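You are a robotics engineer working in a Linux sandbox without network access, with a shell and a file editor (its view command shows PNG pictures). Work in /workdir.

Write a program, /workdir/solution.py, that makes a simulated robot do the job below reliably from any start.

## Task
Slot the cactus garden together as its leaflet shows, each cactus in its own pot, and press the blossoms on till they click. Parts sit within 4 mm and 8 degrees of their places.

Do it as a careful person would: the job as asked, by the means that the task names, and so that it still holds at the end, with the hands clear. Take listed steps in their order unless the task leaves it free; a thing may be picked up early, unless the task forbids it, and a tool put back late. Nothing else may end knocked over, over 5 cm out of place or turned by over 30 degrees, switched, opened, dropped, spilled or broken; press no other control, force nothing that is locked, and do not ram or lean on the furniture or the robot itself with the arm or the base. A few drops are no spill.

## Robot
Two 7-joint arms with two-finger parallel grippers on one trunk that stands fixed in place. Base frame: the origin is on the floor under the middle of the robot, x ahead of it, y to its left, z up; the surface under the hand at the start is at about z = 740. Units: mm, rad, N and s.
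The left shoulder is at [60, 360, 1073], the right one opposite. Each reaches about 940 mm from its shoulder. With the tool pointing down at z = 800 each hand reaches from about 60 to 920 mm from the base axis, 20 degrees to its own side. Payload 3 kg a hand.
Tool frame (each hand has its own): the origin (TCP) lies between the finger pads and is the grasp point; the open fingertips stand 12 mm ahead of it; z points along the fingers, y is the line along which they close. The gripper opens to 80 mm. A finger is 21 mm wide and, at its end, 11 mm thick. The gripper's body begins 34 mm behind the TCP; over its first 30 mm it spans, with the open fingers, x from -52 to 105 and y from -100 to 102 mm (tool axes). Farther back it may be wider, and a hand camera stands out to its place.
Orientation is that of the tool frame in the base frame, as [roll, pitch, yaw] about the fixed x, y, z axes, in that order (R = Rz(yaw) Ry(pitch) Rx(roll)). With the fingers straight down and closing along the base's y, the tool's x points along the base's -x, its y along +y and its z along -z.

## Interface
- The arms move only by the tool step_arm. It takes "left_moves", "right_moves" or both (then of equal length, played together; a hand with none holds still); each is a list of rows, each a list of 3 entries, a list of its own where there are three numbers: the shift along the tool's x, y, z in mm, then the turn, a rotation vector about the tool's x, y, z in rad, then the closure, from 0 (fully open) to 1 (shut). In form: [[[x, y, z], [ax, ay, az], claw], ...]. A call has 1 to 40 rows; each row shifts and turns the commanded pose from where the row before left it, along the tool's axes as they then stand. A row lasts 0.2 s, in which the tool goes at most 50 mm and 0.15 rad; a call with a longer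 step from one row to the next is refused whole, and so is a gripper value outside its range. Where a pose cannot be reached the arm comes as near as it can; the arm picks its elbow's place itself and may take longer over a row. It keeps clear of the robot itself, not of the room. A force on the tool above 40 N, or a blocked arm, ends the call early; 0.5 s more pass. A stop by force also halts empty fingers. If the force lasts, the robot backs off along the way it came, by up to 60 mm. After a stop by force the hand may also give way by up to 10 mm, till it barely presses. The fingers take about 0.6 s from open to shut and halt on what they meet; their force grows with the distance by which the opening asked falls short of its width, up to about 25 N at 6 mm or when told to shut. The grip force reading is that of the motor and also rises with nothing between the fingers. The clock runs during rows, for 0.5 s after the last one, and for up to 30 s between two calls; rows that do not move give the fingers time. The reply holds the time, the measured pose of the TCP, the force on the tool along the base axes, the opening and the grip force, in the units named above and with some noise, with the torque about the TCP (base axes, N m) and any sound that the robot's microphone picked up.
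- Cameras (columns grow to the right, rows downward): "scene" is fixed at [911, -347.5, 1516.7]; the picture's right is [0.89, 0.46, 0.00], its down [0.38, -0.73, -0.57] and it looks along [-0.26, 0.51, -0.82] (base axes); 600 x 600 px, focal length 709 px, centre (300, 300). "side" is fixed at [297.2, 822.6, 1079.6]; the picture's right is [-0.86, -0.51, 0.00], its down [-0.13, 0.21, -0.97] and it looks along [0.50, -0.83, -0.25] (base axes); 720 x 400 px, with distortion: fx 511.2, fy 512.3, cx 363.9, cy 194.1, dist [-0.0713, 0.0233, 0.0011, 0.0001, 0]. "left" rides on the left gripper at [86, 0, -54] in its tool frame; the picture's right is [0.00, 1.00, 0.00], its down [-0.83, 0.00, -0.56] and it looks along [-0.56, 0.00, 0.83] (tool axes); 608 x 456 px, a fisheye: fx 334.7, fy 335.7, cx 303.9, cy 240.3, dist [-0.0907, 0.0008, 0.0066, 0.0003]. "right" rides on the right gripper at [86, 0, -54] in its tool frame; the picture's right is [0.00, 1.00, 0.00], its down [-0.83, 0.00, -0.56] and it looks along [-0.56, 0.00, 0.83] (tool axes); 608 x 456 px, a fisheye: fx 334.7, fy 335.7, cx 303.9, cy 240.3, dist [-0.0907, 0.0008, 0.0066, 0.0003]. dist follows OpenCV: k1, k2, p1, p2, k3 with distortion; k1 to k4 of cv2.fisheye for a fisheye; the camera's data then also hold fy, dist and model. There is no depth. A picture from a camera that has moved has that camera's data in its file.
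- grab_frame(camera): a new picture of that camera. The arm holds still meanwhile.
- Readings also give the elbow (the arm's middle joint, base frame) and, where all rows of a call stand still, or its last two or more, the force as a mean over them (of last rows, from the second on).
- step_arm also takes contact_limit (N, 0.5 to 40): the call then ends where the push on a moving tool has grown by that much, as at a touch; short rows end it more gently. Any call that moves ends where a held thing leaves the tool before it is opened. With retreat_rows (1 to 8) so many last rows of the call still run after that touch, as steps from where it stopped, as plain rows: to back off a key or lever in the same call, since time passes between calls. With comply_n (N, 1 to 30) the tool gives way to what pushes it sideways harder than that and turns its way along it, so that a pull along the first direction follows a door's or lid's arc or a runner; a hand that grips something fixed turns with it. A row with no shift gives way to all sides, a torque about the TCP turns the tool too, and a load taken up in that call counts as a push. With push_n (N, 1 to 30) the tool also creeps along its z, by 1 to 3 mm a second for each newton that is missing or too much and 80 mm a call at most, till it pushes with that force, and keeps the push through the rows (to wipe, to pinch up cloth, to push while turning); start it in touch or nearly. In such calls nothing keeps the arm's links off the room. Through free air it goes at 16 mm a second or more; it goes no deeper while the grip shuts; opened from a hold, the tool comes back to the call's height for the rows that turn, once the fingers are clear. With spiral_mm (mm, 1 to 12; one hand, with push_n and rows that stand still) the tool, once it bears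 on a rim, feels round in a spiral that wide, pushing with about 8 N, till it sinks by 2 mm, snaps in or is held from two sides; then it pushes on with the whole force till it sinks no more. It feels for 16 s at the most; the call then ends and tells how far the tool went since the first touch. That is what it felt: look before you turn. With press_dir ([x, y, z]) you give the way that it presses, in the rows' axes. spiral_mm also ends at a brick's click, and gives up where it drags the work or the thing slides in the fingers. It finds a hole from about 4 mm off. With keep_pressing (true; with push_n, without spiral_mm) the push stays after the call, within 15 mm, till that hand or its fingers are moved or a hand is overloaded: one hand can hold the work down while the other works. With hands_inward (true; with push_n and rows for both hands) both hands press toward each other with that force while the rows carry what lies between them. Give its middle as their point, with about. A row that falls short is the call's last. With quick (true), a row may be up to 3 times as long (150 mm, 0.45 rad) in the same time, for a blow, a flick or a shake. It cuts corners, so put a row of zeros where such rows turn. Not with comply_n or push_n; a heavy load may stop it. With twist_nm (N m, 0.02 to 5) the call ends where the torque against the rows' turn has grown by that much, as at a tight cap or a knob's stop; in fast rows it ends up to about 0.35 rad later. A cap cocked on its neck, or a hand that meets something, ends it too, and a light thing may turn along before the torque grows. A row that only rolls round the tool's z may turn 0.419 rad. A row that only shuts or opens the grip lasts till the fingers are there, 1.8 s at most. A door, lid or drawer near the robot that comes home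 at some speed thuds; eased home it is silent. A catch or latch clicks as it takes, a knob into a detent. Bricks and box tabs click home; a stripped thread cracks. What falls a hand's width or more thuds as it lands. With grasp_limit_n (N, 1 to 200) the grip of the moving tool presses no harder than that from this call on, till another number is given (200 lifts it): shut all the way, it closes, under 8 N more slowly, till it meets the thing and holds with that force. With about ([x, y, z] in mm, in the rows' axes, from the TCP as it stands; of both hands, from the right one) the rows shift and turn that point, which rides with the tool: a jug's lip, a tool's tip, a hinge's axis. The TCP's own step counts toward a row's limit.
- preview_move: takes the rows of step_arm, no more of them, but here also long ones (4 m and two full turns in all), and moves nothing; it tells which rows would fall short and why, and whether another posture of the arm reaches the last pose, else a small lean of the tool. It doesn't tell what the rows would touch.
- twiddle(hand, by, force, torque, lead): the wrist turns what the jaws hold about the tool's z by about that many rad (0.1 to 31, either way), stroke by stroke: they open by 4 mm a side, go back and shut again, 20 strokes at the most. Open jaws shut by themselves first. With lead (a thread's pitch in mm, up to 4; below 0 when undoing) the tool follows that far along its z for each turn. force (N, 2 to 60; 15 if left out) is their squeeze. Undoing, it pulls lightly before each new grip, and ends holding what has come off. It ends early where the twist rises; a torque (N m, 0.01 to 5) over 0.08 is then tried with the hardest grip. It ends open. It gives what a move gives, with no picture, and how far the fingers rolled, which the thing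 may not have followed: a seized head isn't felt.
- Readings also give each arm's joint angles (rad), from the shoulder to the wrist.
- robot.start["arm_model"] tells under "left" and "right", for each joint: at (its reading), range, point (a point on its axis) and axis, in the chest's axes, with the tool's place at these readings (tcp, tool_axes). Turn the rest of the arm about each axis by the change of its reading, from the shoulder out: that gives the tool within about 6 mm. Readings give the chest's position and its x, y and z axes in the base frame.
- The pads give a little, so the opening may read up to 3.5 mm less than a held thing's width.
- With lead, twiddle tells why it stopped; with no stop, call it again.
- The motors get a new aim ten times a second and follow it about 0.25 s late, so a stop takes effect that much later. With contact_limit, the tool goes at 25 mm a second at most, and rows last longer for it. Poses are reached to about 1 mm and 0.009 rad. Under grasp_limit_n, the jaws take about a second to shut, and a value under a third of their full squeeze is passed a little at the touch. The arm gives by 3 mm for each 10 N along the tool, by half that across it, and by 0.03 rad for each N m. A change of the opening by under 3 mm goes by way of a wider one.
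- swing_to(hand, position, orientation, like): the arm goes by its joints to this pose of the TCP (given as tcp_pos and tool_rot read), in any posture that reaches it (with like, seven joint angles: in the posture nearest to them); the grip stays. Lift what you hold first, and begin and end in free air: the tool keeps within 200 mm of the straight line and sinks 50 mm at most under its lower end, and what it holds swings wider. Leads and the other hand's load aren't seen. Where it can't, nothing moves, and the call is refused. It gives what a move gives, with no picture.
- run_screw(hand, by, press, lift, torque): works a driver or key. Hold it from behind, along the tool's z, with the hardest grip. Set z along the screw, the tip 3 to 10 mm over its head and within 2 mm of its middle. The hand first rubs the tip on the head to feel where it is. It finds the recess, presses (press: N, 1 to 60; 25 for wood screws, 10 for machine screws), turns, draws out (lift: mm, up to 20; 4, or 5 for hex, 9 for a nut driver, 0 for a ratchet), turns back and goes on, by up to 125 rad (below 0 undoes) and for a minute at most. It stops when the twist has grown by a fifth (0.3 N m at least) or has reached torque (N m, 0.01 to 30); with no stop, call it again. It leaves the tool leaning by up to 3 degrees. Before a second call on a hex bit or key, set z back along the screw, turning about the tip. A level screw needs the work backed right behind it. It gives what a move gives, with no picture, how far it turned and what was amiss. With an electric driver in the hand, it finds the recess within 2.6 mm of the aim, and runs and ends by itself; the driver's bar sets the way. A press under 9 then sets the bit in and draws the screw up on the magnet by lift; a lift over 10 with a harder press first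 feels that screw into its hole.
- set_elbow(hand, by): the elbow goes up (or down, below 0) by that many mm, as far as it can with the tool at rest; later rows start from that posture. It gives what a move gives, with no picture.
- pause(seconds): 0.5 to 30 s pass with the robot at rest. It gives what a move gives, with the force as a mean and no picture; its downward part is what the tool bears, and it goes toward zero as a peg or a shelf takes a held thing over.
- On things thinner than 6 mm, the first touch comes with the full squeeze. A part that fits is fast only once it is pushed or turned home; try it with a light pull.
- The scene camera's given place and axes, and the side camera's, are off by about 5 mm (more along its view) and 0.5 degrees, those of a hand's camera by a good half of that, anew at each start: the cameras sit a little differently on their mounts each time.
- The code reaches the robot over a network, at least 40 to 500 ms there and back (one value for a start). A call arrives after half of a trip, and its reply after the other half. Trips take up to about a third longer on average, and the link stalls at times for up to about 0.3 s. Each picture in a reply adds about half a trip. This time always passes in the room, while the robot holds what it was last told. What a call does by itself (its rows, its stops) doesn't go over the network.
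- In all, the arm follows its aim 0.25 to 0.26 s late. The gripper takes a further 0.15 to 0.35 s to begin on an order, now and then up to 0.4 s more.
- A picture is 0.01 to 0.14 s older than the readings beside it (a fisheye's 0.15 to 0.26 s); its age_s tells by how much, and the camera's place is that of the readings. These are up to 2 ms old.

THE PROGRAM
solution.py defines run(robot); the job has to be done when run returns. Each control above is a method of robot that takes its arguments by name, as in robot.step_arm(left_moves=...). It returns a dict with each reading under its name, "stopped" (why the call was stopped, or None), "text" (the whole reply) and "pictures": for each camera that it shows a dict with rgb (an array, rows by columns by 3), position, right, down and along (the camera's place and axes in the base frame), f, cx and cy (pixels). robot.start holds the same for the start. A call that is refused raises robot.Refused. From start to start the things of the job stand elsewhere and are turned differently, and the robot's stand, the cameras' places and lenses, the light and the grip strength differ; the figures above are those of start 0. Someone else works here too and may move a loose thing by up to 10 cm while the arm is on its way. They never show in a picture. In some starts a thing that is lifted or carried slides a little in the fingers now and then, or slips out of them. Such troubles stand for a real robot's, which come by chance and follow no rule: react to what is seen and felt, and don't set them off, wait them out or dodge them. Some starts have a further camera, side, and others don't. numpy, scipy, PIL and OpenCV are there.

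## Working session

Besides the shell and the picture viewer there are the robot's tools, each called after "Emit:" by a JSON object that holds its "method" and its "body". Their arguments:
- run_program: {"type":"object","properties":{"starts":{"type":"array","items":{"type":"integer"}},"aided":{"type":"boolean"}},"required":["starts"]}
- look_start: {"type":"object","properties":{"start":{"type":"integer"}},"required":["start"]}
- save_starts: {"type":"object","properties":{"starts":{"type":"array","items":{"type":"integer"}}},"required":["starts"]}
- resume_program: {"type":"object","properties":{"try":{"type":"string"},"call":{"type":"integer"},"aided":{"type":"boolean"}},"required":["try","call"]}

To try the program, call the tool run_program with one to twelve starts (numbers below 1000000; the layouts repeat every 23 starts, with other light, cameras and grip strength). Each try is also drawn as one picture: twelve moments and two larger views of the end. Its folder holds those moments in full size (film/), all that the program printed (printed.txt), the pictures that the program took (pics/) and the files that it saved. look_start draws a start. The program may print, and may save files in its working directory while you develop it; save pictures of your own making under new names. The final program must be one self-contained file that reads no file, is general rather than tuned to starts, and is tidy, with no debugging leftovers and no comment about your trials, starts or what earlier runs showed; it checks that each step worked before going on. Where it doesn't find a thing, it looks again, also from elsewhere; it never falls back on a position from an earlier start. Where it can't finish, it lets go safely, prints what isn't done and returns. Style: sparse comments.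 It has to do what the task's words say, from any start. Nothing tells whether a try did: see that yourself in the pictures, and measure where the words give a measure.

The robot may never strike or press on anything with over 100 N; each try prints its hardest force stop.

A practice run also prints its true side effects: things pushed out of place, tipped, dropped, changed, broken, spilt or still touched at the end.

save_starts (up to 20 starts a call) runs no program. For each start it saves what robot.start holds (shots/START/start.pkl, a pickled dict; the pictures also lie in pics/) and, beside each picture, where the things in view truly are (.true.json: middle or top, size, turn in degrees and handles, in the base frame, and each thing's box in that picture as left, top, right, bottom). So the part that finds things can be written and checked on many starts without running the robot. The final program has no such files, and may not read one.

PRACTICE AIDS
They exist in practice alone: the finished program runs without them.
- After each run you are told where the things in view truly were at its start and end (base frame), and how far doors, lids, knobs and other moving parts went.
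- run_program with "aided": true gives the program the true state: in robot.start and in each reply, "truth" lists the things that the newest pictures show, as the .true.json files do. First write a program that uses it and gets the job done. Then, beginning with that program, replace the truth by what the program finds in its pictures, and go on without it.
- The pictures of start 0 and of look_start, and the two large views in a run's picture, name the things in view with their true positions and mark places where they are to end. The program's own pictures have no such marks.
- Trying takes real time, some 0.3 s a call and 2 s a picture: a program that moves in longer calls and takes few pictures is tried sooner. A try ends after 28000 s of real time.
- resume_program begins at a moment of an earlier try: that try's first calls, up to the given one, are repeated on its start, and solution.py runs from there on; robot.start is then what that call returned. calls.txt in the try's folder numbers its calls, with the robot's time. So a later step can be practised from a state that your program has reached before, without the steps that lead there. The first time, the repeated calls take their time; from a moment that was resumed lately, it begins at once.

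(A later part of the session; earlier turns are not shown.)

```bash
cd /workdir && ls && wc -l src/*.py && cat tools/build.sh && cat src/h_work.py
```

```text
bak
exp
pics
runs
shots
solution.py
src
start0
tools
v
    77 src/a_math.py
   235 src/b_shapes.py
   372 src/c_vision.py
   262 src/d_arm.py
   261 src/e_cell.py
   116 src/f_survey.py
   442 src/g_jobs.py
   594 src/h_work.py
  2359 total
#!/bin/bash
# build.sh [extra files]: solution.py = src/*.py + extras
cd /workdir; cat src/*.py "$@" > solution.py; python3 -c "import ast;ast.parse(open('solution.py').read())" && wc -l solution.py
# ---------------------------------------------------------------- keeping the things in view

SLID = np.r_[4, 0.5, 4, np.radians([1.5, 8, 1.5])]
NUDGED = np.r_[6, 6, 0.5, np.radians([0.3, 0.3, 4])]
ASKEW = np.r_[3, 3, 4, np.radians([5, 6, 4])]
FALLEN = spread(4, 7)
BORNE_OUT, PLAINLY_SEEN, BEYOND_DOUBT = 0.2, 0.27, 0.37
CLOSER_VIEWS = (-90, 55), (-15, 35), (10, 80), (70, 45)


def sightline(part, hand):
    """The direction along which a view adds most to what the holding hand's camera sees."""
    if part.shape.mask is not None:
        return part.pose[:3, 0]
    return hand[:3, 1] if leaning(part.pose) < 45 else Z


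class Watcher(Survey):
    def viewpoints(self, arm, targets, poses, axis):
        """Hand poses whose camera sees each thing's points, clear of the other hand's poses; the best first."""
        other, space, boxes = self.other(arm), self.space(), arm.boxes
        spheres = np.vstack([other.spheres()] + [other.spheres(T) for T in poses if other.slack(T)])
        centre, rated = np.mean([points.mean(0) for points in targets.values()], 0), []
        for azimuth, elevation, distance in lattice(range(0, 360, 20), (20, 30, 42, 58), (170, 215, 270, 340)):
            T = self.view(arm, centre, azimuth, elevation, distance)
            if arm.slack(T) < 10:
                continue
            own = arm.spheres(T)
            if apart(own, spheres) > 25 and self.wall_room(own) > 30 and space.hand_room(T, arm.width) > 20:
                camera, hands = T @ arm.mount.pose, [(other.pose, other.boxes), (T, boxes)]
                shares = np.array([1 - hidden(camera[:3, 3], points, hands, self.scene, thing).mean()
                                   for thing, points in targets.items()])
                sight = np.prod(shares * np.minimum(shares, 0.4)) ** (1 / len(shares))
                sight *= 0.3 ** sum(np.linalg.norm(camera[:3, 3] - place) < 80 for place in self.blind)
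                rated.append((sight * (0.2 + abs(camera[:3, 2] @ axis)) / distance, T))
        return [T for _, T in best_first(rated)]

    def watch(self, arm, things, place, axis, poses=()):
        """Brings the arm's camera to where it sees the things near that place, if it can along the axis."""
        targets = {}
        for thing in things:
            points = act(thing.pose, thing.shape.edges[:, :3])
            distance = np.linalg.norm(points - place, axis=1)
            near = points[distance < max(45, np.sort(distance)[20])]
            targets[thing] = near[::len(near) // 40 + 1]
        return any(self.travel(arm, T, insist=False) for T in self.viewpoints(arm, targets, list(poses), axis)[:32:2])

    def track(self, pictures, *things):
        """Updates the things, and what they stand on, from pictures taken near them."""
        for thing in things:
            if thing.carrier in self.arms:
                sagged = [shift(*-sag * thing.carrier.pose[2, :3]) for sag in (7, 14, 21)]
                line_up(pictures, [thing], self.scene, thing.carrier.slip, SLID, sagged)
                continue
            family = ancestors(thing)
            line_up(pictures, family, self.scene, family[-1].link, ASKEW if family[-1].strayed else NUDGED)
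            for member in family[-2::-1]:
                line_up(pictures, [member], self.scene, member.link, ASKEW if member is thing else member.link.sigma)
        everything = list(dict.fromkeys(t for thing in things for t in ancestors(thing)))
        self.fit(pictures, everything)
        for thing in everything:
            if not thing.carrier:
                thing.link.set(thing.link.pose)
        keep(self, pictures)

    def confirm(self, pictures, *things, least=BORNE_OUT):
        """Tracks the things; raises Trouble if one of them isn't to be seen where it was thought to be."""
        family = [t for thing in things for t in ancestors(thing)]
        links = [t.link for t in family] + [arm.slip for arm in self.arms]
        before = [(link.pose, link.mean) for link in links]
        self.track(pictures, *things)
        log("  agree", np.array([agreement(pictures, [thing], self.scene, 0.3) for thing in things]))
        missing = [thing for thing in things if agreement(pictures, [thing], self.scene, 0.3) < least]
        for thing in missing:
            thing.missing = True
        if missing:
            self.blind += [picture.pose[:3, 3] for picture in pictures]
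            for link, (pose, mean) in zip(links, before):
                link.pose, link.mean = pose, mean
            raise Trouble("the %s is not to be seen in its place" % missing[0].name)

    def glance_round(self, picture):
        """Raises Trouble if the picture shows that something nearby has been moved."""
        eye = picture.pose[:3, 3]
        for thing in self.scene if all(np.linalg.norm(eye - place) > 30 for place in self.blind) else ():
            if len(thing.shape.edges) and not thing.carrier and np.linalg.norm(thing.pose[:3, 3] - eye) < 300:
                pose = thing.link.pose
                align([picture], [thing], self.scene, thing.link, AT_REST * 0.7)
                share, thing.link.pose = agreement([picture], [thing], self.scene, 0.5), pose
                if share < 0.16:
                    thing.missing = True
                    self.blind.append(eye)
                    raise Trouble("the %s seems to have been moved" % thing.name)

    def whereabouts(self, pictures, thing, centre):
        """The best fits of a thing that may have been moved or have fallen: (quality, pose), the best first."""
        shape, around = thing.shape, scattered(shift(*centre[:2], self.table), (170, 170))
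        known = [thing.pose] + [T for T in (thing.origin, thing.aim) if T is not None and thing.strayed]
        results = self.try_places(pictures, thing, known, ASKEW if shape.falls else STANDING)
        if results[0][0] < 0.45:
            relief = Relief(self, thing)
            found = self.seek(pictures, thing, [around], STANDING)
            if shape.falls:
                found += self.seek(pictures, thing, [relief.rested(tumbled(around @ fall)) for fall in shape.falls], FALLEN, True)
                found += self.seek(pictures, thing, [relief.rested(around)], STANDING)
            for quality, pose in [result for result in found if not shape.falls or relief.bears(result[1])]:
                alike = [pose @ turn("z", a) for a in range(0, 360, 2 * shape.guise or 180)]
                results.append((quality * (0.95 if thing.strayed else 0.8), min(alike, key=lambda T: gap(thing.pose, T)[1])))
        return best_first(results)

    def polish(self, pictures, thing, results):
        """The best fit of a fallen thing near the given ones; one in which it lies level is preferred."""
        rng, middle = np.random.default_rng(0), shift(z=thing.shape.height / 2)
        results = self.try_places(pictures, thing, [pose for _, pose in best_first(results)[:8]], FALLEN * 0.6)
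        for _ in range(3):
            shaken = [T @ middle @ twist(rng.normal(size=6) * FALLEN) @ inv(middle) for _, T in results[:4] * 3]
            results = best_first(results[:3] + self.try_places(pictures, thing, shaken, FALLEN))
        pose = results[0][1] @ middle
        axis = np.abs(pose[2, :3]).argmax()
        pose[:3, :3] = Rotation.align_vectors([Z * pose[2, axis]], [pose[:3, axis]])[0].as_matrix() @ pose[:3, :3]
        quality, pose = self.try_places(pictures, thing, [pose @ inv(middle)], np.r_[3, 3, 3, 0.005 + 0.07 * np.eye(3)[axis]])[0]
        return best_first(results + [(1.1 * quality, pose)])[0]

    def relocate(self, pictures, thing, asides=()):
        """Finds the thing anew, in the pictures or else in further ones along the table. Returns whether it could."""
        def moved(pose):
            return thing.strayed or np.greater(gap(thing.pose, pose), (6, 12)).any()

        found = []
        for aside in (None, *asides):
            centre = np.r_[thing.pose[:2, 3], self.table + 20] + (aside or 0) * self.things["base"].pose[:3, 1]
            pictures = pictures if aside is None else self.overview(centre, 380)
            results = self.whereabouts(pictures, thing, centre)
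            quality, pose = results[0]
            log("  look for", thing.name, aside, np.array([r[0] for r in results[:6]]), pose[:3, 3], round(leaning(pose)))
            if thing.shape.falls and quality > 0.17 and (moved(pose) or quality < PLAINLY_SEEN):
                pictures = pictures + self.overview(act(pose, thing.shape.hull).mean(0), 220, CLOSER_VIEWS)
                results += self.whereabouts(pictures, thing, pose[:3, 3]) if quality < 0.4 else []
                quality, pose = self.polish(pictures, thing, results)
                log("  closer", quality, pose[:3, 3], round(leaning(pose)))
            found.append((quality, pose))
            keep(self, pictures)
            if quality > (BEYOND_DOUBT if thing.strayed else PLAINLY_SEEN):
                break
        quality, pose = best_first(found)[0]
        if quality > PLAINLY_SEEN and moved(pose):
            thing.strayed = bool(thing.shape.falls) and not (thing.name.endswith("pot") and self.on_table(pose))
            thing.put(pose, spread(1.5, 2) if thing.strayed else AT_REST)
        elif quality > PLAINLY_SEEN:
            thing.put(pose, carrier=thing.carrier)
        keep(self, pictures); compare(self, self.robot.truth, [thing.name])
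        return quality > PLAINLY_SEEN

    def look_for(self, thing):
        """Searches for the thing, before it for what it stood on, and after it for what it may have struck."""
        def doubtful(other, least):
            return other.carrier not in self.arms and agreement(pictures, [other], self.scene, 0.5) < least

        pictures = self.overview(np.r_[thing.pose[:2, 3], self.table + 30])
        for carrier in ancestors(thing)[:0:-1]:
            if doubtful(carrier, BORNE_OUT):
                self.relocate(pictures, carrier, [0])
        fallen = thing.strayed
        if not self.relocate(pictures, thing, (0, 200, -200)) and fallen:
            raise Lost("the %s is not to be found" % thing.name)
        thing.missing = False
        for other in sorted(self.scene, key=lambda t: len(t.chain)) if fallen or thing.strayed else ():
            if len(other.shape.edges) and gap(other.pose, thing.pose)[0] < 200 and doubtful(other, 0.15):
                self.relocate(pictures, other)

    def look_in_hand(self, arm):
        """Finds how a part has come to lie in the fingers."""
        part, observer = arm.held, self.other(arm)
        self.travel(arm, raised(arm.pose, max(0, self.table + 200 - arm.pose[2, 3])))
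        pictures = [self.picture(arm)]
        for axis in (arm.pose[:3, 1], arm.pose[:3, 0]):
            pictures += [self.picture(observer)] if self.watch(observer, [part], arm.pose[:3, 3], axis) else []
        pads = arm.pose @ turn("x", 90)
        guesses = scattered(pads, (35, 35)) @ inv(pads) @ part.pose
        results = self.try_places(pictures, part, [part.pose], FALLEN) + self.seek(pictures, part, [guesses], FALLEN, True)
        quality, pose = max(results, key=lambda r: r[0])
        log("  in hand", np.array([r[0] for r in results]), between(part.pose, pose) * DEG)
        keep(self, pictures)
        part.missing = False
        if quality > BORNE_OUT:
            arm.hold(part, pose)
        else:
            self.set_down(arm)

    def set_down(self, arm):
        """Puts the held part back where it came from, or else where there's most room, and lets go."""
        part, space, in_use, relief = arm.held, self.space(), self.stretch(), Relief(self, arm.held)
        grip, middle = inv(arm.pose) @ part.pose, part.shape.height / 2 * Z
        hand = part.origin @ inv(grip)
        attitude = (hand if leaning(hand @ DOWN) < 45 else DOWN) @ grip
        attitude = shift(*-act(attitude, middle)) @ attitude
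        places = relief.rested(np.array([self.things["base"].pose @ shift(x, y) @ turn("z", angle) @ attitude for x, y, angle
                                         in lattice(range(-90, 121, 30), range(-300, 301, 30), range(0, 360, 45))]))
        spots = [raised(P, 4) @ inv(grip) for P in places if in_use(act(P, middle)) and P[2, 3] < self.table + 150]
        spots.sort(key=lambda T: relief.clearances(T @ grip).mean() - 2 * space.room(T @ grip, part.shape.boxes, 3)
                   - space.hand_room(raised(T, 20), 80, 40) / 3)
        for T in [part.origin @ inv(grip)] * (not part.strayed) + spots:
            if space.hand_room(T, arm.width + SPARE) > 1 and arm.slack(T) and self.travel(arm, raised(T, 50)):
                for offset in act(part.pose, ACROSS) - part.pose[:3, 3]:
                    arm.move(shift(*offset + 20 * Z) @ T, 10, contact_limit=8)
                    arm.move(shift(*offset) @ T, 2.5, contact_limit=4)
                    if (arm.reading - T)[2, 3] < 3:
                        break
                arm.held, part.missing, part.strayed = None, True, True
                part.put(part.pose)
                arm.grip(min(arm.width + SPARE, 80))
                arm.move(raised(arm.pose, 60), 10, contact_limit=15)
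                raise Trouble("the %s had to be set down" % part.name)
        raise Lost("there's no room to set down the " + part.name)


# ---------------------------------------------------------------- handling the parts


class Builder(Watcher):
    def approach(self, plan, opening):
        """Brings the hand over the part, looking at it on the way. Returns the hand's pose on the part."""
        arm, part, pictures = plan.arm, plan.job.part, []
        T, before = part.pose @ plan.grasp, part.pose

        def look():
            pictures.append(self.picture(arm))
            self.confirm(pictures[-1:], part)
            self.glance_round(pictures[-1])
            if np.greater(gap(T, part.pose @ plan.grasp), (9, 9)).any():
                raise Trouble("the %s stands otherwise than was thought" % part.name)

        self.park(self.other(arm), [T, raised(T, 100), plan.target])
        arm.grip(80)
        if self.watch(arm, [part], T[:3, 3], sightline(part, T)):
            look()
        arm.grip(opening)
        if not self.travel(arm, raised(part.pose @ plan.grasp, 55)):
            arm.shunned.append(part.pose @ plan.grasp)
            raise Trouble("no way to the " + part.name)
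        look()
        self.track(pictures, part)
        log(" pick", between(before, part.pose) * DEG, [agreement([p], [part], self.scene).round(2).item() for p in pictures])
        return part.pose @ plan.grasp
< truncated lines 268-328 >
... grasp
        for i, rotation in enumerate(Rotation.random(1500, random_state=0).as_matrix()):
            T = shift(base[0, 3] - 70, base[1, 3] * (i % 2), self.table + (220, 260, 300)[i % 3])
            T[:3, :3] = rotation
            poses, upward = [(giver, T), (taker, T @ across)], max(T[2, 2], (T @ across)[2, 2])
            poses += [(arm, U @ shift(z=-100)) for arm, U in poses]
            if upward < 0.3 and all(arm.slack(U) > 12 for arm, U in poses):
                a, b = giver.spheres(T), taker.spheres(T @ across)
                margin = min([apart(a[11:18], b), apart(a, b[11:18]), self.wall_room(a), self.wall_room(b)]
                             + [space.hand_room(U, 80, 50) for _, U in poses]
                             + [space.room(T @ inv(giver.pose) @ giver.held.pose, giver.held.shape.boxes, 50)])
                if margin > 35:
                    rated.append((30 * upward + T[2, 3] / 10 - min([arm.slack(U) for arm, U in poses] + [25]), T))
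        return [T for _, T in sorted(rated, key=lambda r: r[0])]

    def hand_over(self, plan):
        """The planned hand takes the part from the other in the air."""
        taker, giver, part = plan.arm, self.other(plan.arm), plan.job.part
        self.park(taker)
        if not any(self.travel(giver, T) for T in self.meetings(giver, taker, plan.grasp)[:10]):
            raise Trouble("the hands find no place to meet")
        taker.grip(80)
        T, pictures = part.pose @ plan.grasp, [self.picture(giver)]
        for axis in (T[:3, 1], T[:3, 0]):
            pictures += [self.picture(taker)] if self.watch(taker, [part], T[:3, 3], axis) else []
        self.confirm(pictures, part)
        log(" meeting", between(np.eye(4), giver.slip.pose) * DEG)
        planner = Planner(self, plan.job)
        if planner.taking(planner.held[0])(plan) == np.inf:
            raise Trouble("the %s has shifted in the hand" % part.name)
        taker.grip(min(plan.width + SPARE, 80))
        if not self.travel(taker, part.pose @ plan.grasp @ shift(z=-100)):
            taker.shunned.append(plan.target)
            raise Trouble("no way to the other hand")
        try:
            taker.move(part.pose @ plan.grasp @ shift(z=-45), 15, contact_limit=6)
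            taker.run([taker.pose] * 2)
            giver.run([giver.pose])
            self.confirm(pictures[1:] + [self.picture(giver), self.picture(taker)], part)
            T = part.pose @ plan.grasp
            if not (taker.move(T @ shift(z=-30), 10, contact_limit=6) and taker.move(T, 5, contact_limit=4)
                    and taker.run([T] * 2) and taker.close_on(part, plan.width)):
                log(" short by", between(T, taker.reading) * DEG, sound(taker))
                taker.shunned.append(plan.target)
                raise Trouble("the %s hand did not get hold of the %s" % (taker.side, part.name))
        except Trouble:
            taker.grip(min(plan.width + SPARE, 80))
            taker.move(taker.pose @ shift(z=-90), 15, contact_limit=15)
            raise
        pose, giver.held = part.pose, None
        taker.hold(part, pose)
        giver.grip(min(giver.width + SPARE, 80))
        giver.move(giver.pose @ shift(z=-100), 10, contact_limit=15)
        taker.run([taker.pose])
        self.park(giver, [plan.target])
        self.check_turn(taker)

    def aim(self, plan, height, lead=None):
        """The hand's pose that holds the part so high over its seat."""
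        job, attitude = plan.job, plan.ending if lead is None else lead
        return job.host.pose @ plan.seat @ shift(z=height) @ attitude @ inv(job.part.pose) @ plan.arm.pose

    def place(self, plan):
        job, arm, observer = plan.job, plan.arm, self.other(plan.arm)
        job.part.aim = job.host.pose @ plan.seat
        if not self.travel(arm, self.aim(plan, plan.entry + 25)):
            self.park(observer, [plan.target])
            if not self.travel(arm, self.aim(plan, plan.entry + 25)):
                arm.shunned.append(plan.target)
                raise Trouble("no way to the place of the " + job.part.name)
        for _ in range(2):
            self.hover(plan)
            mark(self, "hover " + job.part.name, plan)
            if not arm.reaches(straight(arm.pose, self.aim(plan, 0), 15)):
                log(" observer away")
                self.park(observer, [plan.target])
            if self.insert(plan):
                return self.release(plan)
            arm.move(self.aim(plan, plan.entry + 12, job.lead), 10)
            arm.hold(job.part, job.part.pose)
        arm.shunned.append(plan.target)
        raise Trouble("the %s won't go in" % job.part.name)

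    def hover(self, plan):
        """Lines the part up just over its place, by both cameras."""
        job, arm, observer = plan.job, plan.arm, self.other(plan.arm)
        place = act(job.host.pose @ plan.seat, job.depth * Z)
        poses = [raised(arm.pose, h) for h in (60, -plan.entry / 2, -plan.entry - 20)]
        watching = self.watch(observer, [job.part, job.host], place, sightline(job.part, arm.pose), poses)
        for look in range(5):
            pictures = [self.picture(a) for a in [arm] + [observer] * watching]
            self.confirm(pictures, job.part, job.host)
            log(" slip", between(np.eye(4), arm.slip.pose) * DEG, "off", between(job.host.pose @ plan.seat, job.part.pose) * DEG, watching)
            start, target = arm.pose, self.aim(plan, plan.entry + (3 if look else 5), job.lead)
            if not (arm.move(target, 10, contact_limit=8) and arm.run([target] * 2)):
                if "other arm" in arm.reply["text"]:
                    self.blind.append(pictures[-1].pose[:3, 3])
                    self.park(observer, [plan.target])
                else:
                    arm.shunned.append(plan.target)
                raise Trouble("the %s hand can't line up the %s" % (arm.side, job.part.name))
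            if look and np.less(gap(start, target), (4.5, 2.5)).all():
                return

    def insert(self, plan):
        """Lowers the part; where it meets an edge on the way, it tries a little to each side."""
        job, arm = plan.job, plan.arm
        axes, start = (job.host.pose @ plan.seat)[:3, :3], arm.pose
        ends = [self.aim(plan, 1, job.lead)] * (job.lead is not None) + [self.aim(plan, -3)]
        for offset in job.offsets if job.depth else job.offsets[:1]:
            sunk = max(0, (start - arm.pose)[:3, 3] @ axes[:, 2] - 2.5)
            above = shift(*axes @ (offset - sunk * Z)) @ start
            way = [shift(*axes[:, 2] * 2.5) @ arm.pose, above, above] if offset.any() else [start]
            for T in ends:
                way += straight(way[-1], shift(*axes @ offset) @ T, 1.2 if job.depth < 30 else 2.5, 0.004)
            arm.run(way, contact_limit=4)
            left = (arm.reading - ends[-1])[:3, 3] @ axes[:, 2] - 3
            log(" insert", offset[:2], left, bool(arm.reply["stopped"]), sound(arm))
            if job.clicks and not job.part.clicked and left < PEG - 2:
                arm.move(shift(*axes @ (offset - 4 * Z)) @ ends[-1], 1.2, contact_limit=14)
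                log(" press", (arm.reading - ends[-1])[:3, 3] @ axes[:, 2] - 3, sound(arm))
            if job.part.clicked if job.clicks else left < 2.5:
                return True
            if offset.any() and (start - arm.reading)[:3, 3] @ axes[:, 2] < 0.8:
                break
        return False

    def release(self, plan):
        job, arm, part = plan.job, plan.arm, plan.job.part
        arm.held, part.strayed = None, False
        part.put(job.host.pose @ plan.seat, PLAY if job.depth else AT_REST, job.host)
        arm.grip(release_opening(plan))
        arm.move(raised(arm.pose, 50), 10)
        self.confirm([self.picture(a) for a in self.arms], part, least=PLAINLY_SEEN)
        log(" placed", between(job.host.pose @ plan.seat, part.pose) * DEG)

    def examine(self, job):
        """Takes a closer look, from two sides, at a part that seems to sit not quite right."""
        if self.seated(job) or not self.seated(job, 4):
            return
        part, pictures = job.part, []
        seat = min((job.host.pose @ job.seat @ turn("z", a) for a in job.turns), key=lambda T: gap(T, part.pose)[1])
        part.put(seat, PLAY, job.host)
        for arm, axis in zip(self.arms, (X, unit(X + Y))):
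            self.park(self.other(arm))
            if self.watch(arm, [part, job.host], act(seat, job.depth * Z), seat[:3, :3] @ axis):
                pictures.append(self.picture(arm))
        self.confirm(pictures, part)
        log(" examined", part.name, len(pictures), between(seat, part.pose) * DEG)

    def recover(self):
        """After a mishap the hands rise clear of the things, and what's missing is looked for."""
        for arm in self.arms:
            arm.run([arm.pose] * 3)
            if self.space().hand_room(arm.pose, arm.width) < 15:
                arm.move(raised(arm.pose, 50), 10, contact_limit=15)
            if not arm.held and self.space().hand_room(arm.pose, 80) > 5:
                arm.grip(80)
        for thing in self.scene:
            if thing.missing and thing.carrier in self.arms:
                self.look_in_hand(thing.carrier)
            elif thing.missing:
                self.look_for(thing)

    def seated(self, job, leeway=1):
        part, middle = job.part, shift(z=job.part.shape.height / 2)
        if part.carrier in self.arms or part.missing:
            return False
        pose = inv(job.host.pose) @ part.pose @ middle
        gaps = np.array([gap(job.seat @ turn("z", angle) @ middle, pose) for angle in job.turns])
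        return part.clicked and gaps[0, 0] < 6 * leeway if job.clicks else (gaps / leeway < job.tolerance).all(1).any()

    def done(self, job):
        """Whether the part is seated; if so, it counts as riding on its host from now on."""
        if not self.seated(job):
            return False
        job.part.strayed = False
        job.part.put(job.part.pose, PLAY, job.host)
        return True

    def advance(self, job, early):
        """Takes the part one stage on; if it's early, only towards a better grasp. Returns whether there was one."""
        part, planner = job.part, Planner(self, job, early)
        barred = any(t.carrier is part for t in self.scene) or any(t.strayed for t in ancestors(job.host))
        plan = not barred and planner.plan() or None
        log(part.name, describe(plan, self), "HELD" * len(planner.held))
        if planner.held and not plan:
            job.slides = max(job.slides - 1, 0)
            self.set_down(part.carrier)
        elif planner.held:
            (self.place if plan.arm is part.carrier else self.hand_over)(plan)
        elif not plan or early and plan.job is job:
            return False
        elif plan.width:
            self.pick(plan)
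        else:
            job.slides -= 1
            self.slide(plan)
        return True

    def install(self, job, early=False):
        """Works on the job till it's done or there's no way on."""
        troubles, mended = 0, 0
        for _ in range(30):
            try:
                if mended < troubles:
                    self.recover()
                    mended = troubles
                self.examine(job)
                if self.done(job) or not self.advance(job, early):
                    return
            except Trouble as trouble:
                troubles += 1
                if isinstance(trouble, Lost) or troubles > 10:
                    raise
                print("Trying again:", trouble); log("TROUBLE", trouble)
                mark(self, "trouble")
        raise Lost("too many tries with the " + job.part.name)

    def make_way(self, job, halves):
        """Stands the cactus half that keeps the hand from a pot in the fence's empty block."""
        half = min(halves, key=lambda other: gap(other.part.pose, job.part.pose)[0])
        options = []
        for y in (70, -70):
            aside = Job(half.part, self.things["fence block"], shift(0, y, 6), SLOT_DEPTH, half.grasps)
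            aside.tolerance, plans = (8, 10), Planner(self, aside).direct()
            with supposing([aside]):
                plan = plans and Planner(self, job).plan()
            options += [(plans[0].cost + plan.cost, y, aside)] if plan else []
        if options:
            self.install(min(options)[2])
            self.install(job)

    def build(self, steps):
        """Always works on the first step that isn't done."""
        for job in 2 * steps[1]:
            self.install(job, early=True)
        for _ in range(len(steps) + 6):
            jobs = next(filter(None, ([job for job in jobs if not self.done(job)] for jobs in steps)), None)
            if not jobs and self.inspect([job for jobs in steps for job in jobs]):
                return
            for job in easiest_order(self, jobs or []):
                self.install(job)
                if job.stops and not self.seated(job):
                    self.make_way(job, steps[2] + steps[3])
                compare(self, self.robot.truth, [job.part.name, 'base'])
                mark(self, job.part.name + ' done')

    def inspect(self, jobs):
        """Looks the garden over from several sides. Returns whether all the jobs are done."""
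        pictures = self.overview(act(self.things["base"].pose, 60 * Z), 270)
        self.track(pictures, self.things["base"])
        for job in jobs:
            line_up(pictures, [job.part], self.scene, job.part.link, ASKEW)
            share = agreement(pictures, [job.part], self.scene, 0.3)
            log(" inspect", job.part.name, share, between(job.host.pose @ job.seat, job.part.pose) * DEG)
            if share < BORNE_OUT:
                self.relocate(pictures, job.part)
        keep(self, pictures)
        for job in jobs:
            with contextlib.suppress(Trouble):
                self.examine(job)
        return all(map(self.seated, jobs))

    def withdraw(self):
        """Lets go of what's still held and takes the hands clear."""
        for arm in self.arms:
            with contextlib.suppress(Trouble, self.robot.Refused):
                if arm.held:
                    self.set_down(arm)
            with contextlib.suppress(Trouble, self.robot.Refused):
                if self.things and self.space().hand_room(arm.pose, arm.width) < 15:
                    arm.move(raised(arm.pose, 50), 10, contact_limit=15)
                if self.things:
                    self.park(arm)


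def run(robot):
    builder, steps = Builder(robot), []
    try:
        builder.survey()
        steps = leaflet_steps(builder.things)
        builder.build(steps)
    except Exception as trouble:
        print("Can't go on:", trouble); log(traceback.format_exc())
    builder.withdraw()
    left = [job.part.name for jobs in steps for job in jobs if not builder.seated(job)] if steps else ["everything"]
    print("Not done: " + ", ".join(left) if left else "The cactus garden is complete.")
```

```bash
cd /workdir && sed -n 205,275p src/h_work.py; ps aux | grep -c python
```

```text
                    arm.move(shift(*offset + 20 * Z) @ T, 10, contact_limit=8)
                    arm.move(shift(*offset) @ T, 2.5, contact_limit=4)
                    if (arm.reading - T)[2, 3] < 3:
                        break
                arm.held, part.missing, part.strayed = None, True, True
                part.put(part.pose)
                arm.grip(min(arm.width + SPARE, 80))
                arm.move(raised(arm.pose, 60), 10, contact_limit=15)
                raise Trouble("the %s had to be set down" % part.name)
        raise Lost("there's no room to set down the " + part.name)


# ---------------------------------------------------------------- handling the parts


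class Builder(Watcher):
    def approach(self, plan, opening):
        """Brings the hand over the part, looking at it on the way. Returns the hand's pose on the part."""
        arm, part, pictures = plan.arm, plan.job.part, []
        T, before = part.pose @ plan.grasp, part.pose

        def look():
            pictures.append(self.picture(arm))
            self.confirm(pictures[-1:], part)
            self.glance_round(pictures[-1])
            if np.greater(gap(T, part.pose @ plan.grasp), (9, 9)).any():
                raise Trouble("the %s stands otherwise than was thought" % part.name)

        self.park(self.other(arm), [T, raised(T, 100), plan.target])
        arm.grip(80)
        if self.watch(arm, [part], T[:3, 3], sightline(part, T)):
            look()
        arm.grip(opening)
        if not self.travel(arm, raised(part.pose @ plan.grasp, 55)):
            arm.shunned.append(part.pose @ plan.grasp)
            raise Trouble("no way to the " + part.name)
        look()
        self.track(pictures, part)
        log(" pick", between(before, part.pose) * DEG, [agreement([p], [part], self.scene).round(2).item() for p in pictures])
        return part.pose @ plan.grasp

    def slide(self, plan):
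        """Draws the part along the table with the fingertips pressed on it."""
        arm, part = plan.arm, plan.job.part
        T = self.approach(plan, 0)
        untouched = arm.move(raised(T, 8), 15, contact_limit=6) and arm.move(raised(T, -10), 1.5, contact_limit=3)
        log(" touch", (arm.reading - T)[:3, 3], untouched)
        if untouched or (arm.reading - T)[2, 3] > 4:
            arm.shunned.append(T)
            raise Trouble("the fingers missed the top of the " + part.name)
        start = arm.pose
        end = shift(*(plan.target - T)[:2, 3]) @ start
        arm.run([start] * 2 + straight(start, end, 6 if part.strayed else 4), push_n=4, press_dir=(-start[2, :3]).tolist())
        arm.arrive(arm.reading)
        part.put(shift(*(arm.pose - start)[:2, 3]) @ part.pose)
        arm.move(raised(arm.pose, 55), 10)
        before = part.pose
        self.confirm([self.picture(arm)], part)
        log(" slid", between(before, part.pose) * DEG, sound(arm))

    def pick(self, plan):
        arm, part = plan.arm, plan.job.part
        T = self.approach(plan, min(plan.width + SPARE, 80))
        flat = lies_flat(part)
        if self.space(part).hand_room(T, arm.opening) < -0.5:
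            raise Trouble("the %s stands closer to something than was thought" % part.name)
        T = raised(T, -9 * flat)  # the fingertips feel for what a flat part lies on
        if not (arm.move(raised(T, 30), 15) and arm.move(T, 5, contact_limit=6)):
            short = (arm.reading - T)[2, 3]
            log(" short by", (arm.reading - T)[:3, 3], sound(arm))
            if short > 2.5 + 4 * flat:
2
```

```bash
cd /workdir && cat src/a_math.py src/b_shapes.py
```

```text
"""Assembles the cactus garden: one hand carries each part, the other hand's camera watches."""
import collections
import contextlib
import copy
import functools
import itertools
import re

import cv2
import numpy as np
from scipy.spatial.transform import Rotation

# ---------------------------------------------------------------- poses (4 x 4, mm)


def shift(x=0.0, y=0.0, z=0.0):
    T = np.eye(4)
    T[:3, 3] = x, y, z
    return T


def twist(d):
    T = shift(*d[:3])
    T[:3, :3] = Rotation.from_rotvec(d[3:]).as_matrix()
    return T


def turn(axis, degrees):
    return twist(np.radians(degrees) * np.eye(6)[3 + "xyz".index(axis)])


def inv(T):
    U = np.eye(4)
    U[:3, :3] = T[:3, :3].T
    U[:3, 3] = -T[:3, 3] @ T[:3, :3]
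    return U


def between(A, B):
    """Shift and rotation vector that lead from A to B, in A's axes."""
    D = inv(A) @ B
    return np.r_[D[:3, 3], Rotation.from_matrix(D[:3, :3]).as_rotvec()]


def gap(A, B):
    d = between(A, B)
    return np.linalg.norm(d[:3]), np.degrees(np.linalg.norm(d[3:]))


def act(T, points):
    return points @ T[:3, :3].T + T[:3, 3]


def unit(v):
    return v / (np.linalg.norm(v, axis=-1, keepdims=True) + 1e-12)


def heading(T):
    return np.degrees(np.arctan2(T[1, 0] - T[0, 1], T[0, 0] + T[1, 1]))


def leaning(T):
    return np.degrees(np.arccos(np.clip(T[2, 2], -1, 1)))


def lattice(*axes):
    return np.array(list(itertools.product(*axes)), float)


def best_first(results):
    return sorted(results, key=lambda result: -result[0])


def spaced(a, b, step):
    return np.linspace(a, b, int(np.ceil(abs(b - a) / step)) + 1)


# ---------------------------------------------------------------- what the things look like

# log(R/G), log(B/G), least and greatest brightness against the table's
COLOURS = {
    "board": (0.33, -0.37, 0.25, 1.1), "pine": (0.15, -0.25, 0.45, 1.5),
    "soil": (0.24, -0.18, 0.2, 0.75), "white": (0.02, -0.02, 0.7, 2.8),
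    "pink": (0.66, 0.16, 0.3, 1.4),
    "orange": (0.48, -0.29, 0.2, 1.1), "cream": (0.06, -0.09, 0.4, 2.0),
    "blue": (-0.28, 0.31, 0.2, 1.2), "round": (-0.25, -0.74, 0.25, 1.3),
    "paddle": (-0.66, -0.13, 0.2, 1.2), "tall": (-0.61, -0.42, 0.15, 1.0),
    "yellow": (0.13, -0.60, 0.3, 1.8), "tan": (0.20, -0.35, 0.35, 1.8),
    "cut": (0.27, -0.22, 0.1, 0.75), "hole": None, "any": None,
}
COLOUR = {name: i for i, name in enumerate(COLOURS)}
X, Y, Z = np.eye(3)
PLY = 5.0

# half outlines (across, up) of the flat parts, from the middle of the foot
OUTLINES = {
    "broad tall": [
        (0, 0), (18, 0), (20, 3), (20, 24), (14, 30), (14, 55), (30, 55), (35.3, 57.2),
        (37.5, 62.5), (37.5, 89.5), (35.3, 94.8), (30, 97), (24.7, 94.8), (22.5, 89.5), (22.5, 71),
        (14, 71), (14, 101), (12.1, 108), (7.5, 113), (2.9, 115), (2.9, 59), (0, 59)],
    "broad paddle": [
        (0, 0), (18, 0), (20, 3), (20, 24), (14, 31), (19, 39), (22, 49), (23, 60), (22, 72),
        (29, 75), (35, 82), (38, 91), (36, 96), (31, 97.5), (23, 95), (15.5, 87), (10, 93),
        (2.9, 96), (2.9, 49), (0, 49)],
    "broad round": [
        (0, 0), (18, 0), (20, 3), (20, 24), (13.5, 31.5), (22.5, 37), (30.3, 45), (34, 53), (35, 60),
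        (34, 67), (30.3, 75), (22.5, 83), (13.4, 87.7), (2.9, 90), (2.9, 45.5), (0, 45.5)],
    "pegged tall": [
        (0, 58.5), (2.9, 58.5), (2.9, 2), (4.5, 0), (12, 0), (14, 3), (14, 24), (13.7, 70), (27, 70),
        (31.6, 71.9), (33.5, 76.5), (33.5, 95.5), (31.6, 100), (27, 102), (22.4, 100), (20.5, 95.5),
        (20.5, 83), (13.7, 83), (13.7, 101), (12, 108), (7.5, 113), (2.75, 115), (2.75, 122),
        (1.5, 124), (0, 124)],
    "pegged paddle": [
        (0, 49), (2.9, 49), (2.9, 2), (4.5, 0), (12, 0), (14, 3), (14, 24), (12, 30.5), (17, 39),
        (20, 49), (20.5, 59), (27, 60), (33, 65), (36, 72), (33.5, 76.5), (28, 77.5), (19, 74.5),
        (15, 85), (9, 92), (2.75, 95), (2.75, 102), (1.5, 104), (0, 104)],
    "pegged round": [
        (0, 46), (2.9, 46), (2.9, 2), (4.5, 0), (12, 0), (14, 3), (14, 24), (12, 31), (20, 36.5),
        (26.8, 44.5), (30, 52), (31, 59.5), (30, 67), (26.8, 74.5), (20, 82.5), (12, 87.2),
        (2.75, 89.4), (2.75, 96), (1.5, 98), (0, 98)],
    "sign": [
        (0, 0), (18, 0), (20, 2), (20, 10), (31, 10), (33, 12), (33, 29), (31, 31), (0, 31)],
    "fence": [(0, 0), (98, 0), (100, 2), (100, 10), (123, 10)] + [
        p for c in range(115, -1, -23)
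        for p in ((c + 8, 58), (c, 68), (c - 8, 58), (c - 8, 36), (c - 15, 36)) if p[0] >= 0],
}


class Shape:
    """Edges, coloured surface samples and solid boxes of a rigid thing, in its own frame.

    falls: the ways it may lie after a fall; guise: the turn about z after which its colours look the same."""

    def __init__(self, boxes, step=2.5, colour=None, falls=(), guise=0):
        self.boxes, self.step, self.mask = np.array(boxes, float), step, None
        self.colour, self.falls, self.guise = colour, falls, guise
        self.height, self.size = self.boxes[:, 1, 2].max(), np.ptp(self.boxes, axis=(0, 1))
        self.edges = np.zeros((0, 15))  # point, tangent, normals and colours left and right, rounded
        self.skin = np.zeros((0, 8))    # point, normal, colour, weight
        grids = [lattice(*[spaced(a, b, 2 * step) for a, b in zip(*box)]) for box in self.boxes]
        self.hull = np.vstack([g[(g[:, None] == box).any((1, 2))] for g, box in zip(grids, self.boxes)])

    def line(self, a, b, left, right, colours, rounded=False):
        n = max(1, round(np.linalg.norm(b - a) / self.step))
        points = a + (np.arange(n)[:, None] + 0.5) / n * (b - a)
        rest = np.r_[unit(b - a), unit(left), unit(right), [COLOUR[c] for c in colours], rounded]
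        self.edges = np.vstack([self.edges, np.c_[points, np.tile(rest, (n, 1))]])

    def rim(self, corners, normal, face, side, flat=False):
        """A closed border with the face on its left."""
        for a, b in zip(corners, np.roll(corners, -1, 0)):
            if np.linalg.norm(b - a) > 0.9:
                colour = face((a + b) / 2) if callable(face) else face
                self.line(a, b, normal, normal if flat else np.cross(b - a, normal), (colour, side))

    def paint(self, points, normal, colour, weight=1.0):
        rest = np.r_[normal, COLOUR[colour], weight / len(points)]
        self.skin = np.vstack([self.skin, np.c_[points, np.tile(rest, (len(points), 1))]])

    def covers(self, points):
        cells = np.rint((points[..., 1:] + (130, 10)) * 4).astype(int)
        return self.mask[cells[..., 1].clip(0, 559), cells[..., 0].clip(0, 1039)]


def rectangle(dx, dy, z, x=0.0, y=0.0):
    return np.array([(1, -1, 0), (1, 1, 0), (-1, 1, 0), (-1, -1, 0)]) * (dx / 2, dy / 2, 0) + (x, y, z)


def border(corners, step):
    return np.vstack([np.linspace(a, b, int(np.linalg.norm(b - a) / step) + 1, endpoint=False)
                      for a, b in zip(corners, np.roll(corners, -1, 0))])


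def plate_shape(name, colour, tab):
    half = np.array(OUTLINES[name], float)
    outline = np.vstack([half, half[::-1] * (-1, 1)])
    width, height = half.max(0)
    s = Shape([[(-PLY / 2, -width, 0), (PLY / 2, width, height)]], 4.0 if width > 60 else 2.0, colour,
              [np.eye(4), turn("y", 90), turn("x", 90)])
    image = np.zeros((560, 1040), np.uint8)
    cv2.fillPoly(image, [np.rint((outline + (130, 10)) * 4).astype(np.int32)], 1)
    depth = (cv2.distanceTransform(image, cv2.DIST_L2, 3)
             - cv2.distanceTransform(1 - image, cv2.DIST_L2, 3)) / 4
    s.mask = depth
    s.hull = s.hull[s.covers(s.hull) > -1]
    pitch = max(4.0, np.sqrt(width * height) / 8)
    grid = lattice([0], np.arange(-width - 8, width + 9, pitch), np.arange(tab + 3, height + 9, pitch))
    inside = s.covers(grid)
    for sign in (1, -1):
        corners = np.c_[np.full(len(outline), sign * PLY / 2), outline * (sign, 1)]
        s.rim(corners, sign * X, lambda p: colour if p[2] > tab else "tan", "cut")
        foot = half[np.abs(half[:, 1] - tab) < 0.1, 0].min() - 1
        start = 4.0 if name.startswith("pegged") else 0.0
        for a, b in ((-foot, -start), (start, foot)):
            s.line(np.array([sign * PLY / 2, sign * a, tab]), np.array([sign * PLY / 2, sign * b, tab]),
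                   sign * X, sign * X, (colour, "tan"))
        s.paint(grid[inside > 1.5] + sign * X * PLY / 2, sign * X, colour)
        s.paint(grid[(inside < -4) & (inside > -10)] + sign * X * PLY / 2, sign * X, colour, -0.6)
    s.hull = np.vstack([s.hull, s.edges[::2, :3]])
    return s


POT = (45.0, 53.0, 32.0)
POT_FOOT = (37.8, 48.1)


def octagon(dx, dy, z, corner=1.3):
    corners = rectangle(dx, dy, z)
    return np.array([c + corner * unit(corners[(i + k) % 4] - c) for i, c in enumerate(corners) for k in (-1, 1)])


def pot_shape(colour):
    dx, dy, h = POT
    s = Shape([[(-dx / 2, -dy / 2, h - 5), (dx / 2, dy / 2, h)],
               [(-POT_FOOT[0] / 2, -POT_FOOT[1] / 2, 0), (POT_FOOT[0] / 2, POT_FOOT[1] / 2, h)]],
              2.5, colour, [np.eye(4), turn("y", 96), turn("x", 95), turn("x", 180)], 90)
    top, band, foot = octagon(46.1, 54, 32.65), octagon(43.3, 51.7, 26), octagon(*POT_FOOT, 0)
    sides = unit(np.cross(np.roll(top, -1, 0) - top, Z))
    walls = unit(sides - Z / 12)
    for i, j in zip(range(-1, 7), range(8)):
        s.line(foot[j], band[j], walls[i], walls[j], (colour, colour), True)
        if i % 2:
            s.line(top[i], top[j], Z, sides[i], (colour, colour), True)
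            s.line(foot[j], foot[i], -Z, walls[i], ("any", colour), True)
            wall = [top[i] + f * (top[j] - top[i]) - sides[i] * (0.5 + d / 10) - d * Z
                    for f in (0.13, 0.38, 0.62, 0.87) for d in (4, 13, 22)]
            s.paint(np.array(wall), sides[i], colour, 0.7)
    s.rim(octagon(42.5, 50.5, 32.4, 0.6), Z, "soil", colour, flat=True)
    s.paint(lattice([-16, -9, 9, 16], [-20, -10, 10, 20], [h]), Z, "soil")
    s.paint(border(rectangle(dx + 14, dy + 14, h), 12), Z, "soil", -0.7)
    s.paint(lattice([-15, 0, 15], [-20, -7, 7, 20], [0]), -Z, colour)
    return s


BOARD = (110.0, 270.0, 16.0)
POCKETS = {"blue": 88.0, "orange": 0.0, "cream": -88.0}
SLOT_OFFSET, BEVEL = 44.0, 0.6


def block_shape(dx, dy, h, colour="pine"):
    s = Shape([[(-dx / 2, -dy / 2, 0), (dx / 2, dy / 2, h)]], 4.0)
    s.rim(rectangle(dx, dy, h - BEVEL), Z, colour, colour)
    s.paint(border(rectangle(dx - 12, dy - 12, h), 22), Z, colour)
    s.paint(border(rectangle(dx + 26, dy + 26, h), 28), Z, colour, -0.8)
    return s


def board_shape():
    s, h = block_shape(*BOARD, "board"), BOARD[2] - BEVEL
    holes = [rectangle(40.7, 50.4, h, 0, y) for y in POCKETS.values()]
    for hole in holes + [rectangle(5.8, 201, h, SLOT_OFFSET), rectangle(5.8, 41, h, -SLOT_OFFSET)]:
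        s.rim(hole[::-1], Z, "board", "hole")
    return s


def blossom_shape():
    s = Shape([[(-9, -9, 0), (9, 9, 14)], [(-11, -12.5, 6), (11, 12.5, 13)]],
              1.5, "pink", [np.eye(4), turn("y", 90), turn("x", 180)], 30)
    a = np.radians(np.arange(0, 360, 10))
    ring = np.c_[np.sin(-a), np.cos(a), 0 * a]
    petals = ring * (10.3 + 2.4 * np.abs(np.cos(3 * a)))[:, None]
    s.rim(petals + 13 * Z, Z, "pink", "pink")
    for p, q in zip(ring[::2] * 4, np.roll(ring[::2] * 4, -1, 0)):
        s.line(p + 14 * Z, q + 14 * Z, Z, Z, ("yellow", "pink"))
    tips = petals[np.cos(6 * a) > 0]
    tiers, below = [0.58 * tips, 0.92 * tips + 5 * Z, tips + 13 * Z], np.tile(-Z, (len(tips), 1))
    for low, high in zip(tiers, tiers[1:]):
        walls = unit(np.cross(np.roll(low, -1, 0) - low, high - low))
        for i in range(len(tips)):
            s.line(low[i], high[i], walls[i - 1], walls[i], ("pink", "pink"), True)
            s.line(low[i], low[i - 1], below[i - 1], walls[i - 1], ("pink", "pink"), True)
            s.paint(0.45 * (low + high)[i:i + 1], walls[i], "pink", 0.05)
        below = walls
    s.paint(ring[::4] * 7.5 + 13 * Z, Z, "pink")
    s.paint(ring[::9] * 2 + 14 * Z, Z, "yellow", 0.3)
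    s.paint(ring[::4] * 21 + 13 * Z, Z, "pink", -0.6)
    s.hull = s.edges[::2, :3]
    return s


def leaflet_shape():
    """The sheet lies in z = 0 and rises along x from its lower edge; its stand is a wedge."""
    s = Shape([[(0, -210, -4), (306, 210, 0)]], 6.0)
    sides = lattice(spaced(0, 300, 12), (-210, 210), spaced(-270, 0, 12))
    s.hull = np.vstack([s.hull, sides[(sides[:, 2] > -1.75 * sides[:, 0]) & (sides[:, 2] > 0.58 * sides[:, 0] - 240)]])
    return s


def neighbour_shape():
    """Room to be left for the other kit, before its own leaflet."""
    return Shape([[(-270, -320, 0), (0, 320, 14)], [(-260, -295, 0), (-135, 295, 48)],
                  [(-250, -150, 0), (0, 130, 190)]], 7.0)


BODY = np.array([[(-32, -103, -105), (32, 103, -33)], [(-40, -40, -270), (40, 40, -105)],
                 [(-53, -19, -85), (-30, 19, -45)], [(70, -22, -84), (110, 22, -48)],
                 [(30, -12, -98), (78, 12, -49)]], float)
BULGE, CORES = 54.0, np.array([[(0, -51, -87), (0, 51, -87)], [(0, 0, -270), (0, 0, -87)]], float)
FINGER = np.array([[(-10.5, 0, back), (10.5, thick, front)]
                   for thick, back, front in ((13, 5, 12), (16, -2, 5), (20, -12, -2), (27, -34, -12))])


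def hand_boxes(opening):
    finger = FINGER + Y * min(opening, 80) / 2
    return np.vstack([finger, np.sort(finger * (1, -1, 1), 1), BODY])


@functools.cache
def hand_shape(opening):
    return Shape(np.vstack([hand_boxes(opening), [[(-48, -100, -270), (48, 100, -55)]]]), 3.0)
```

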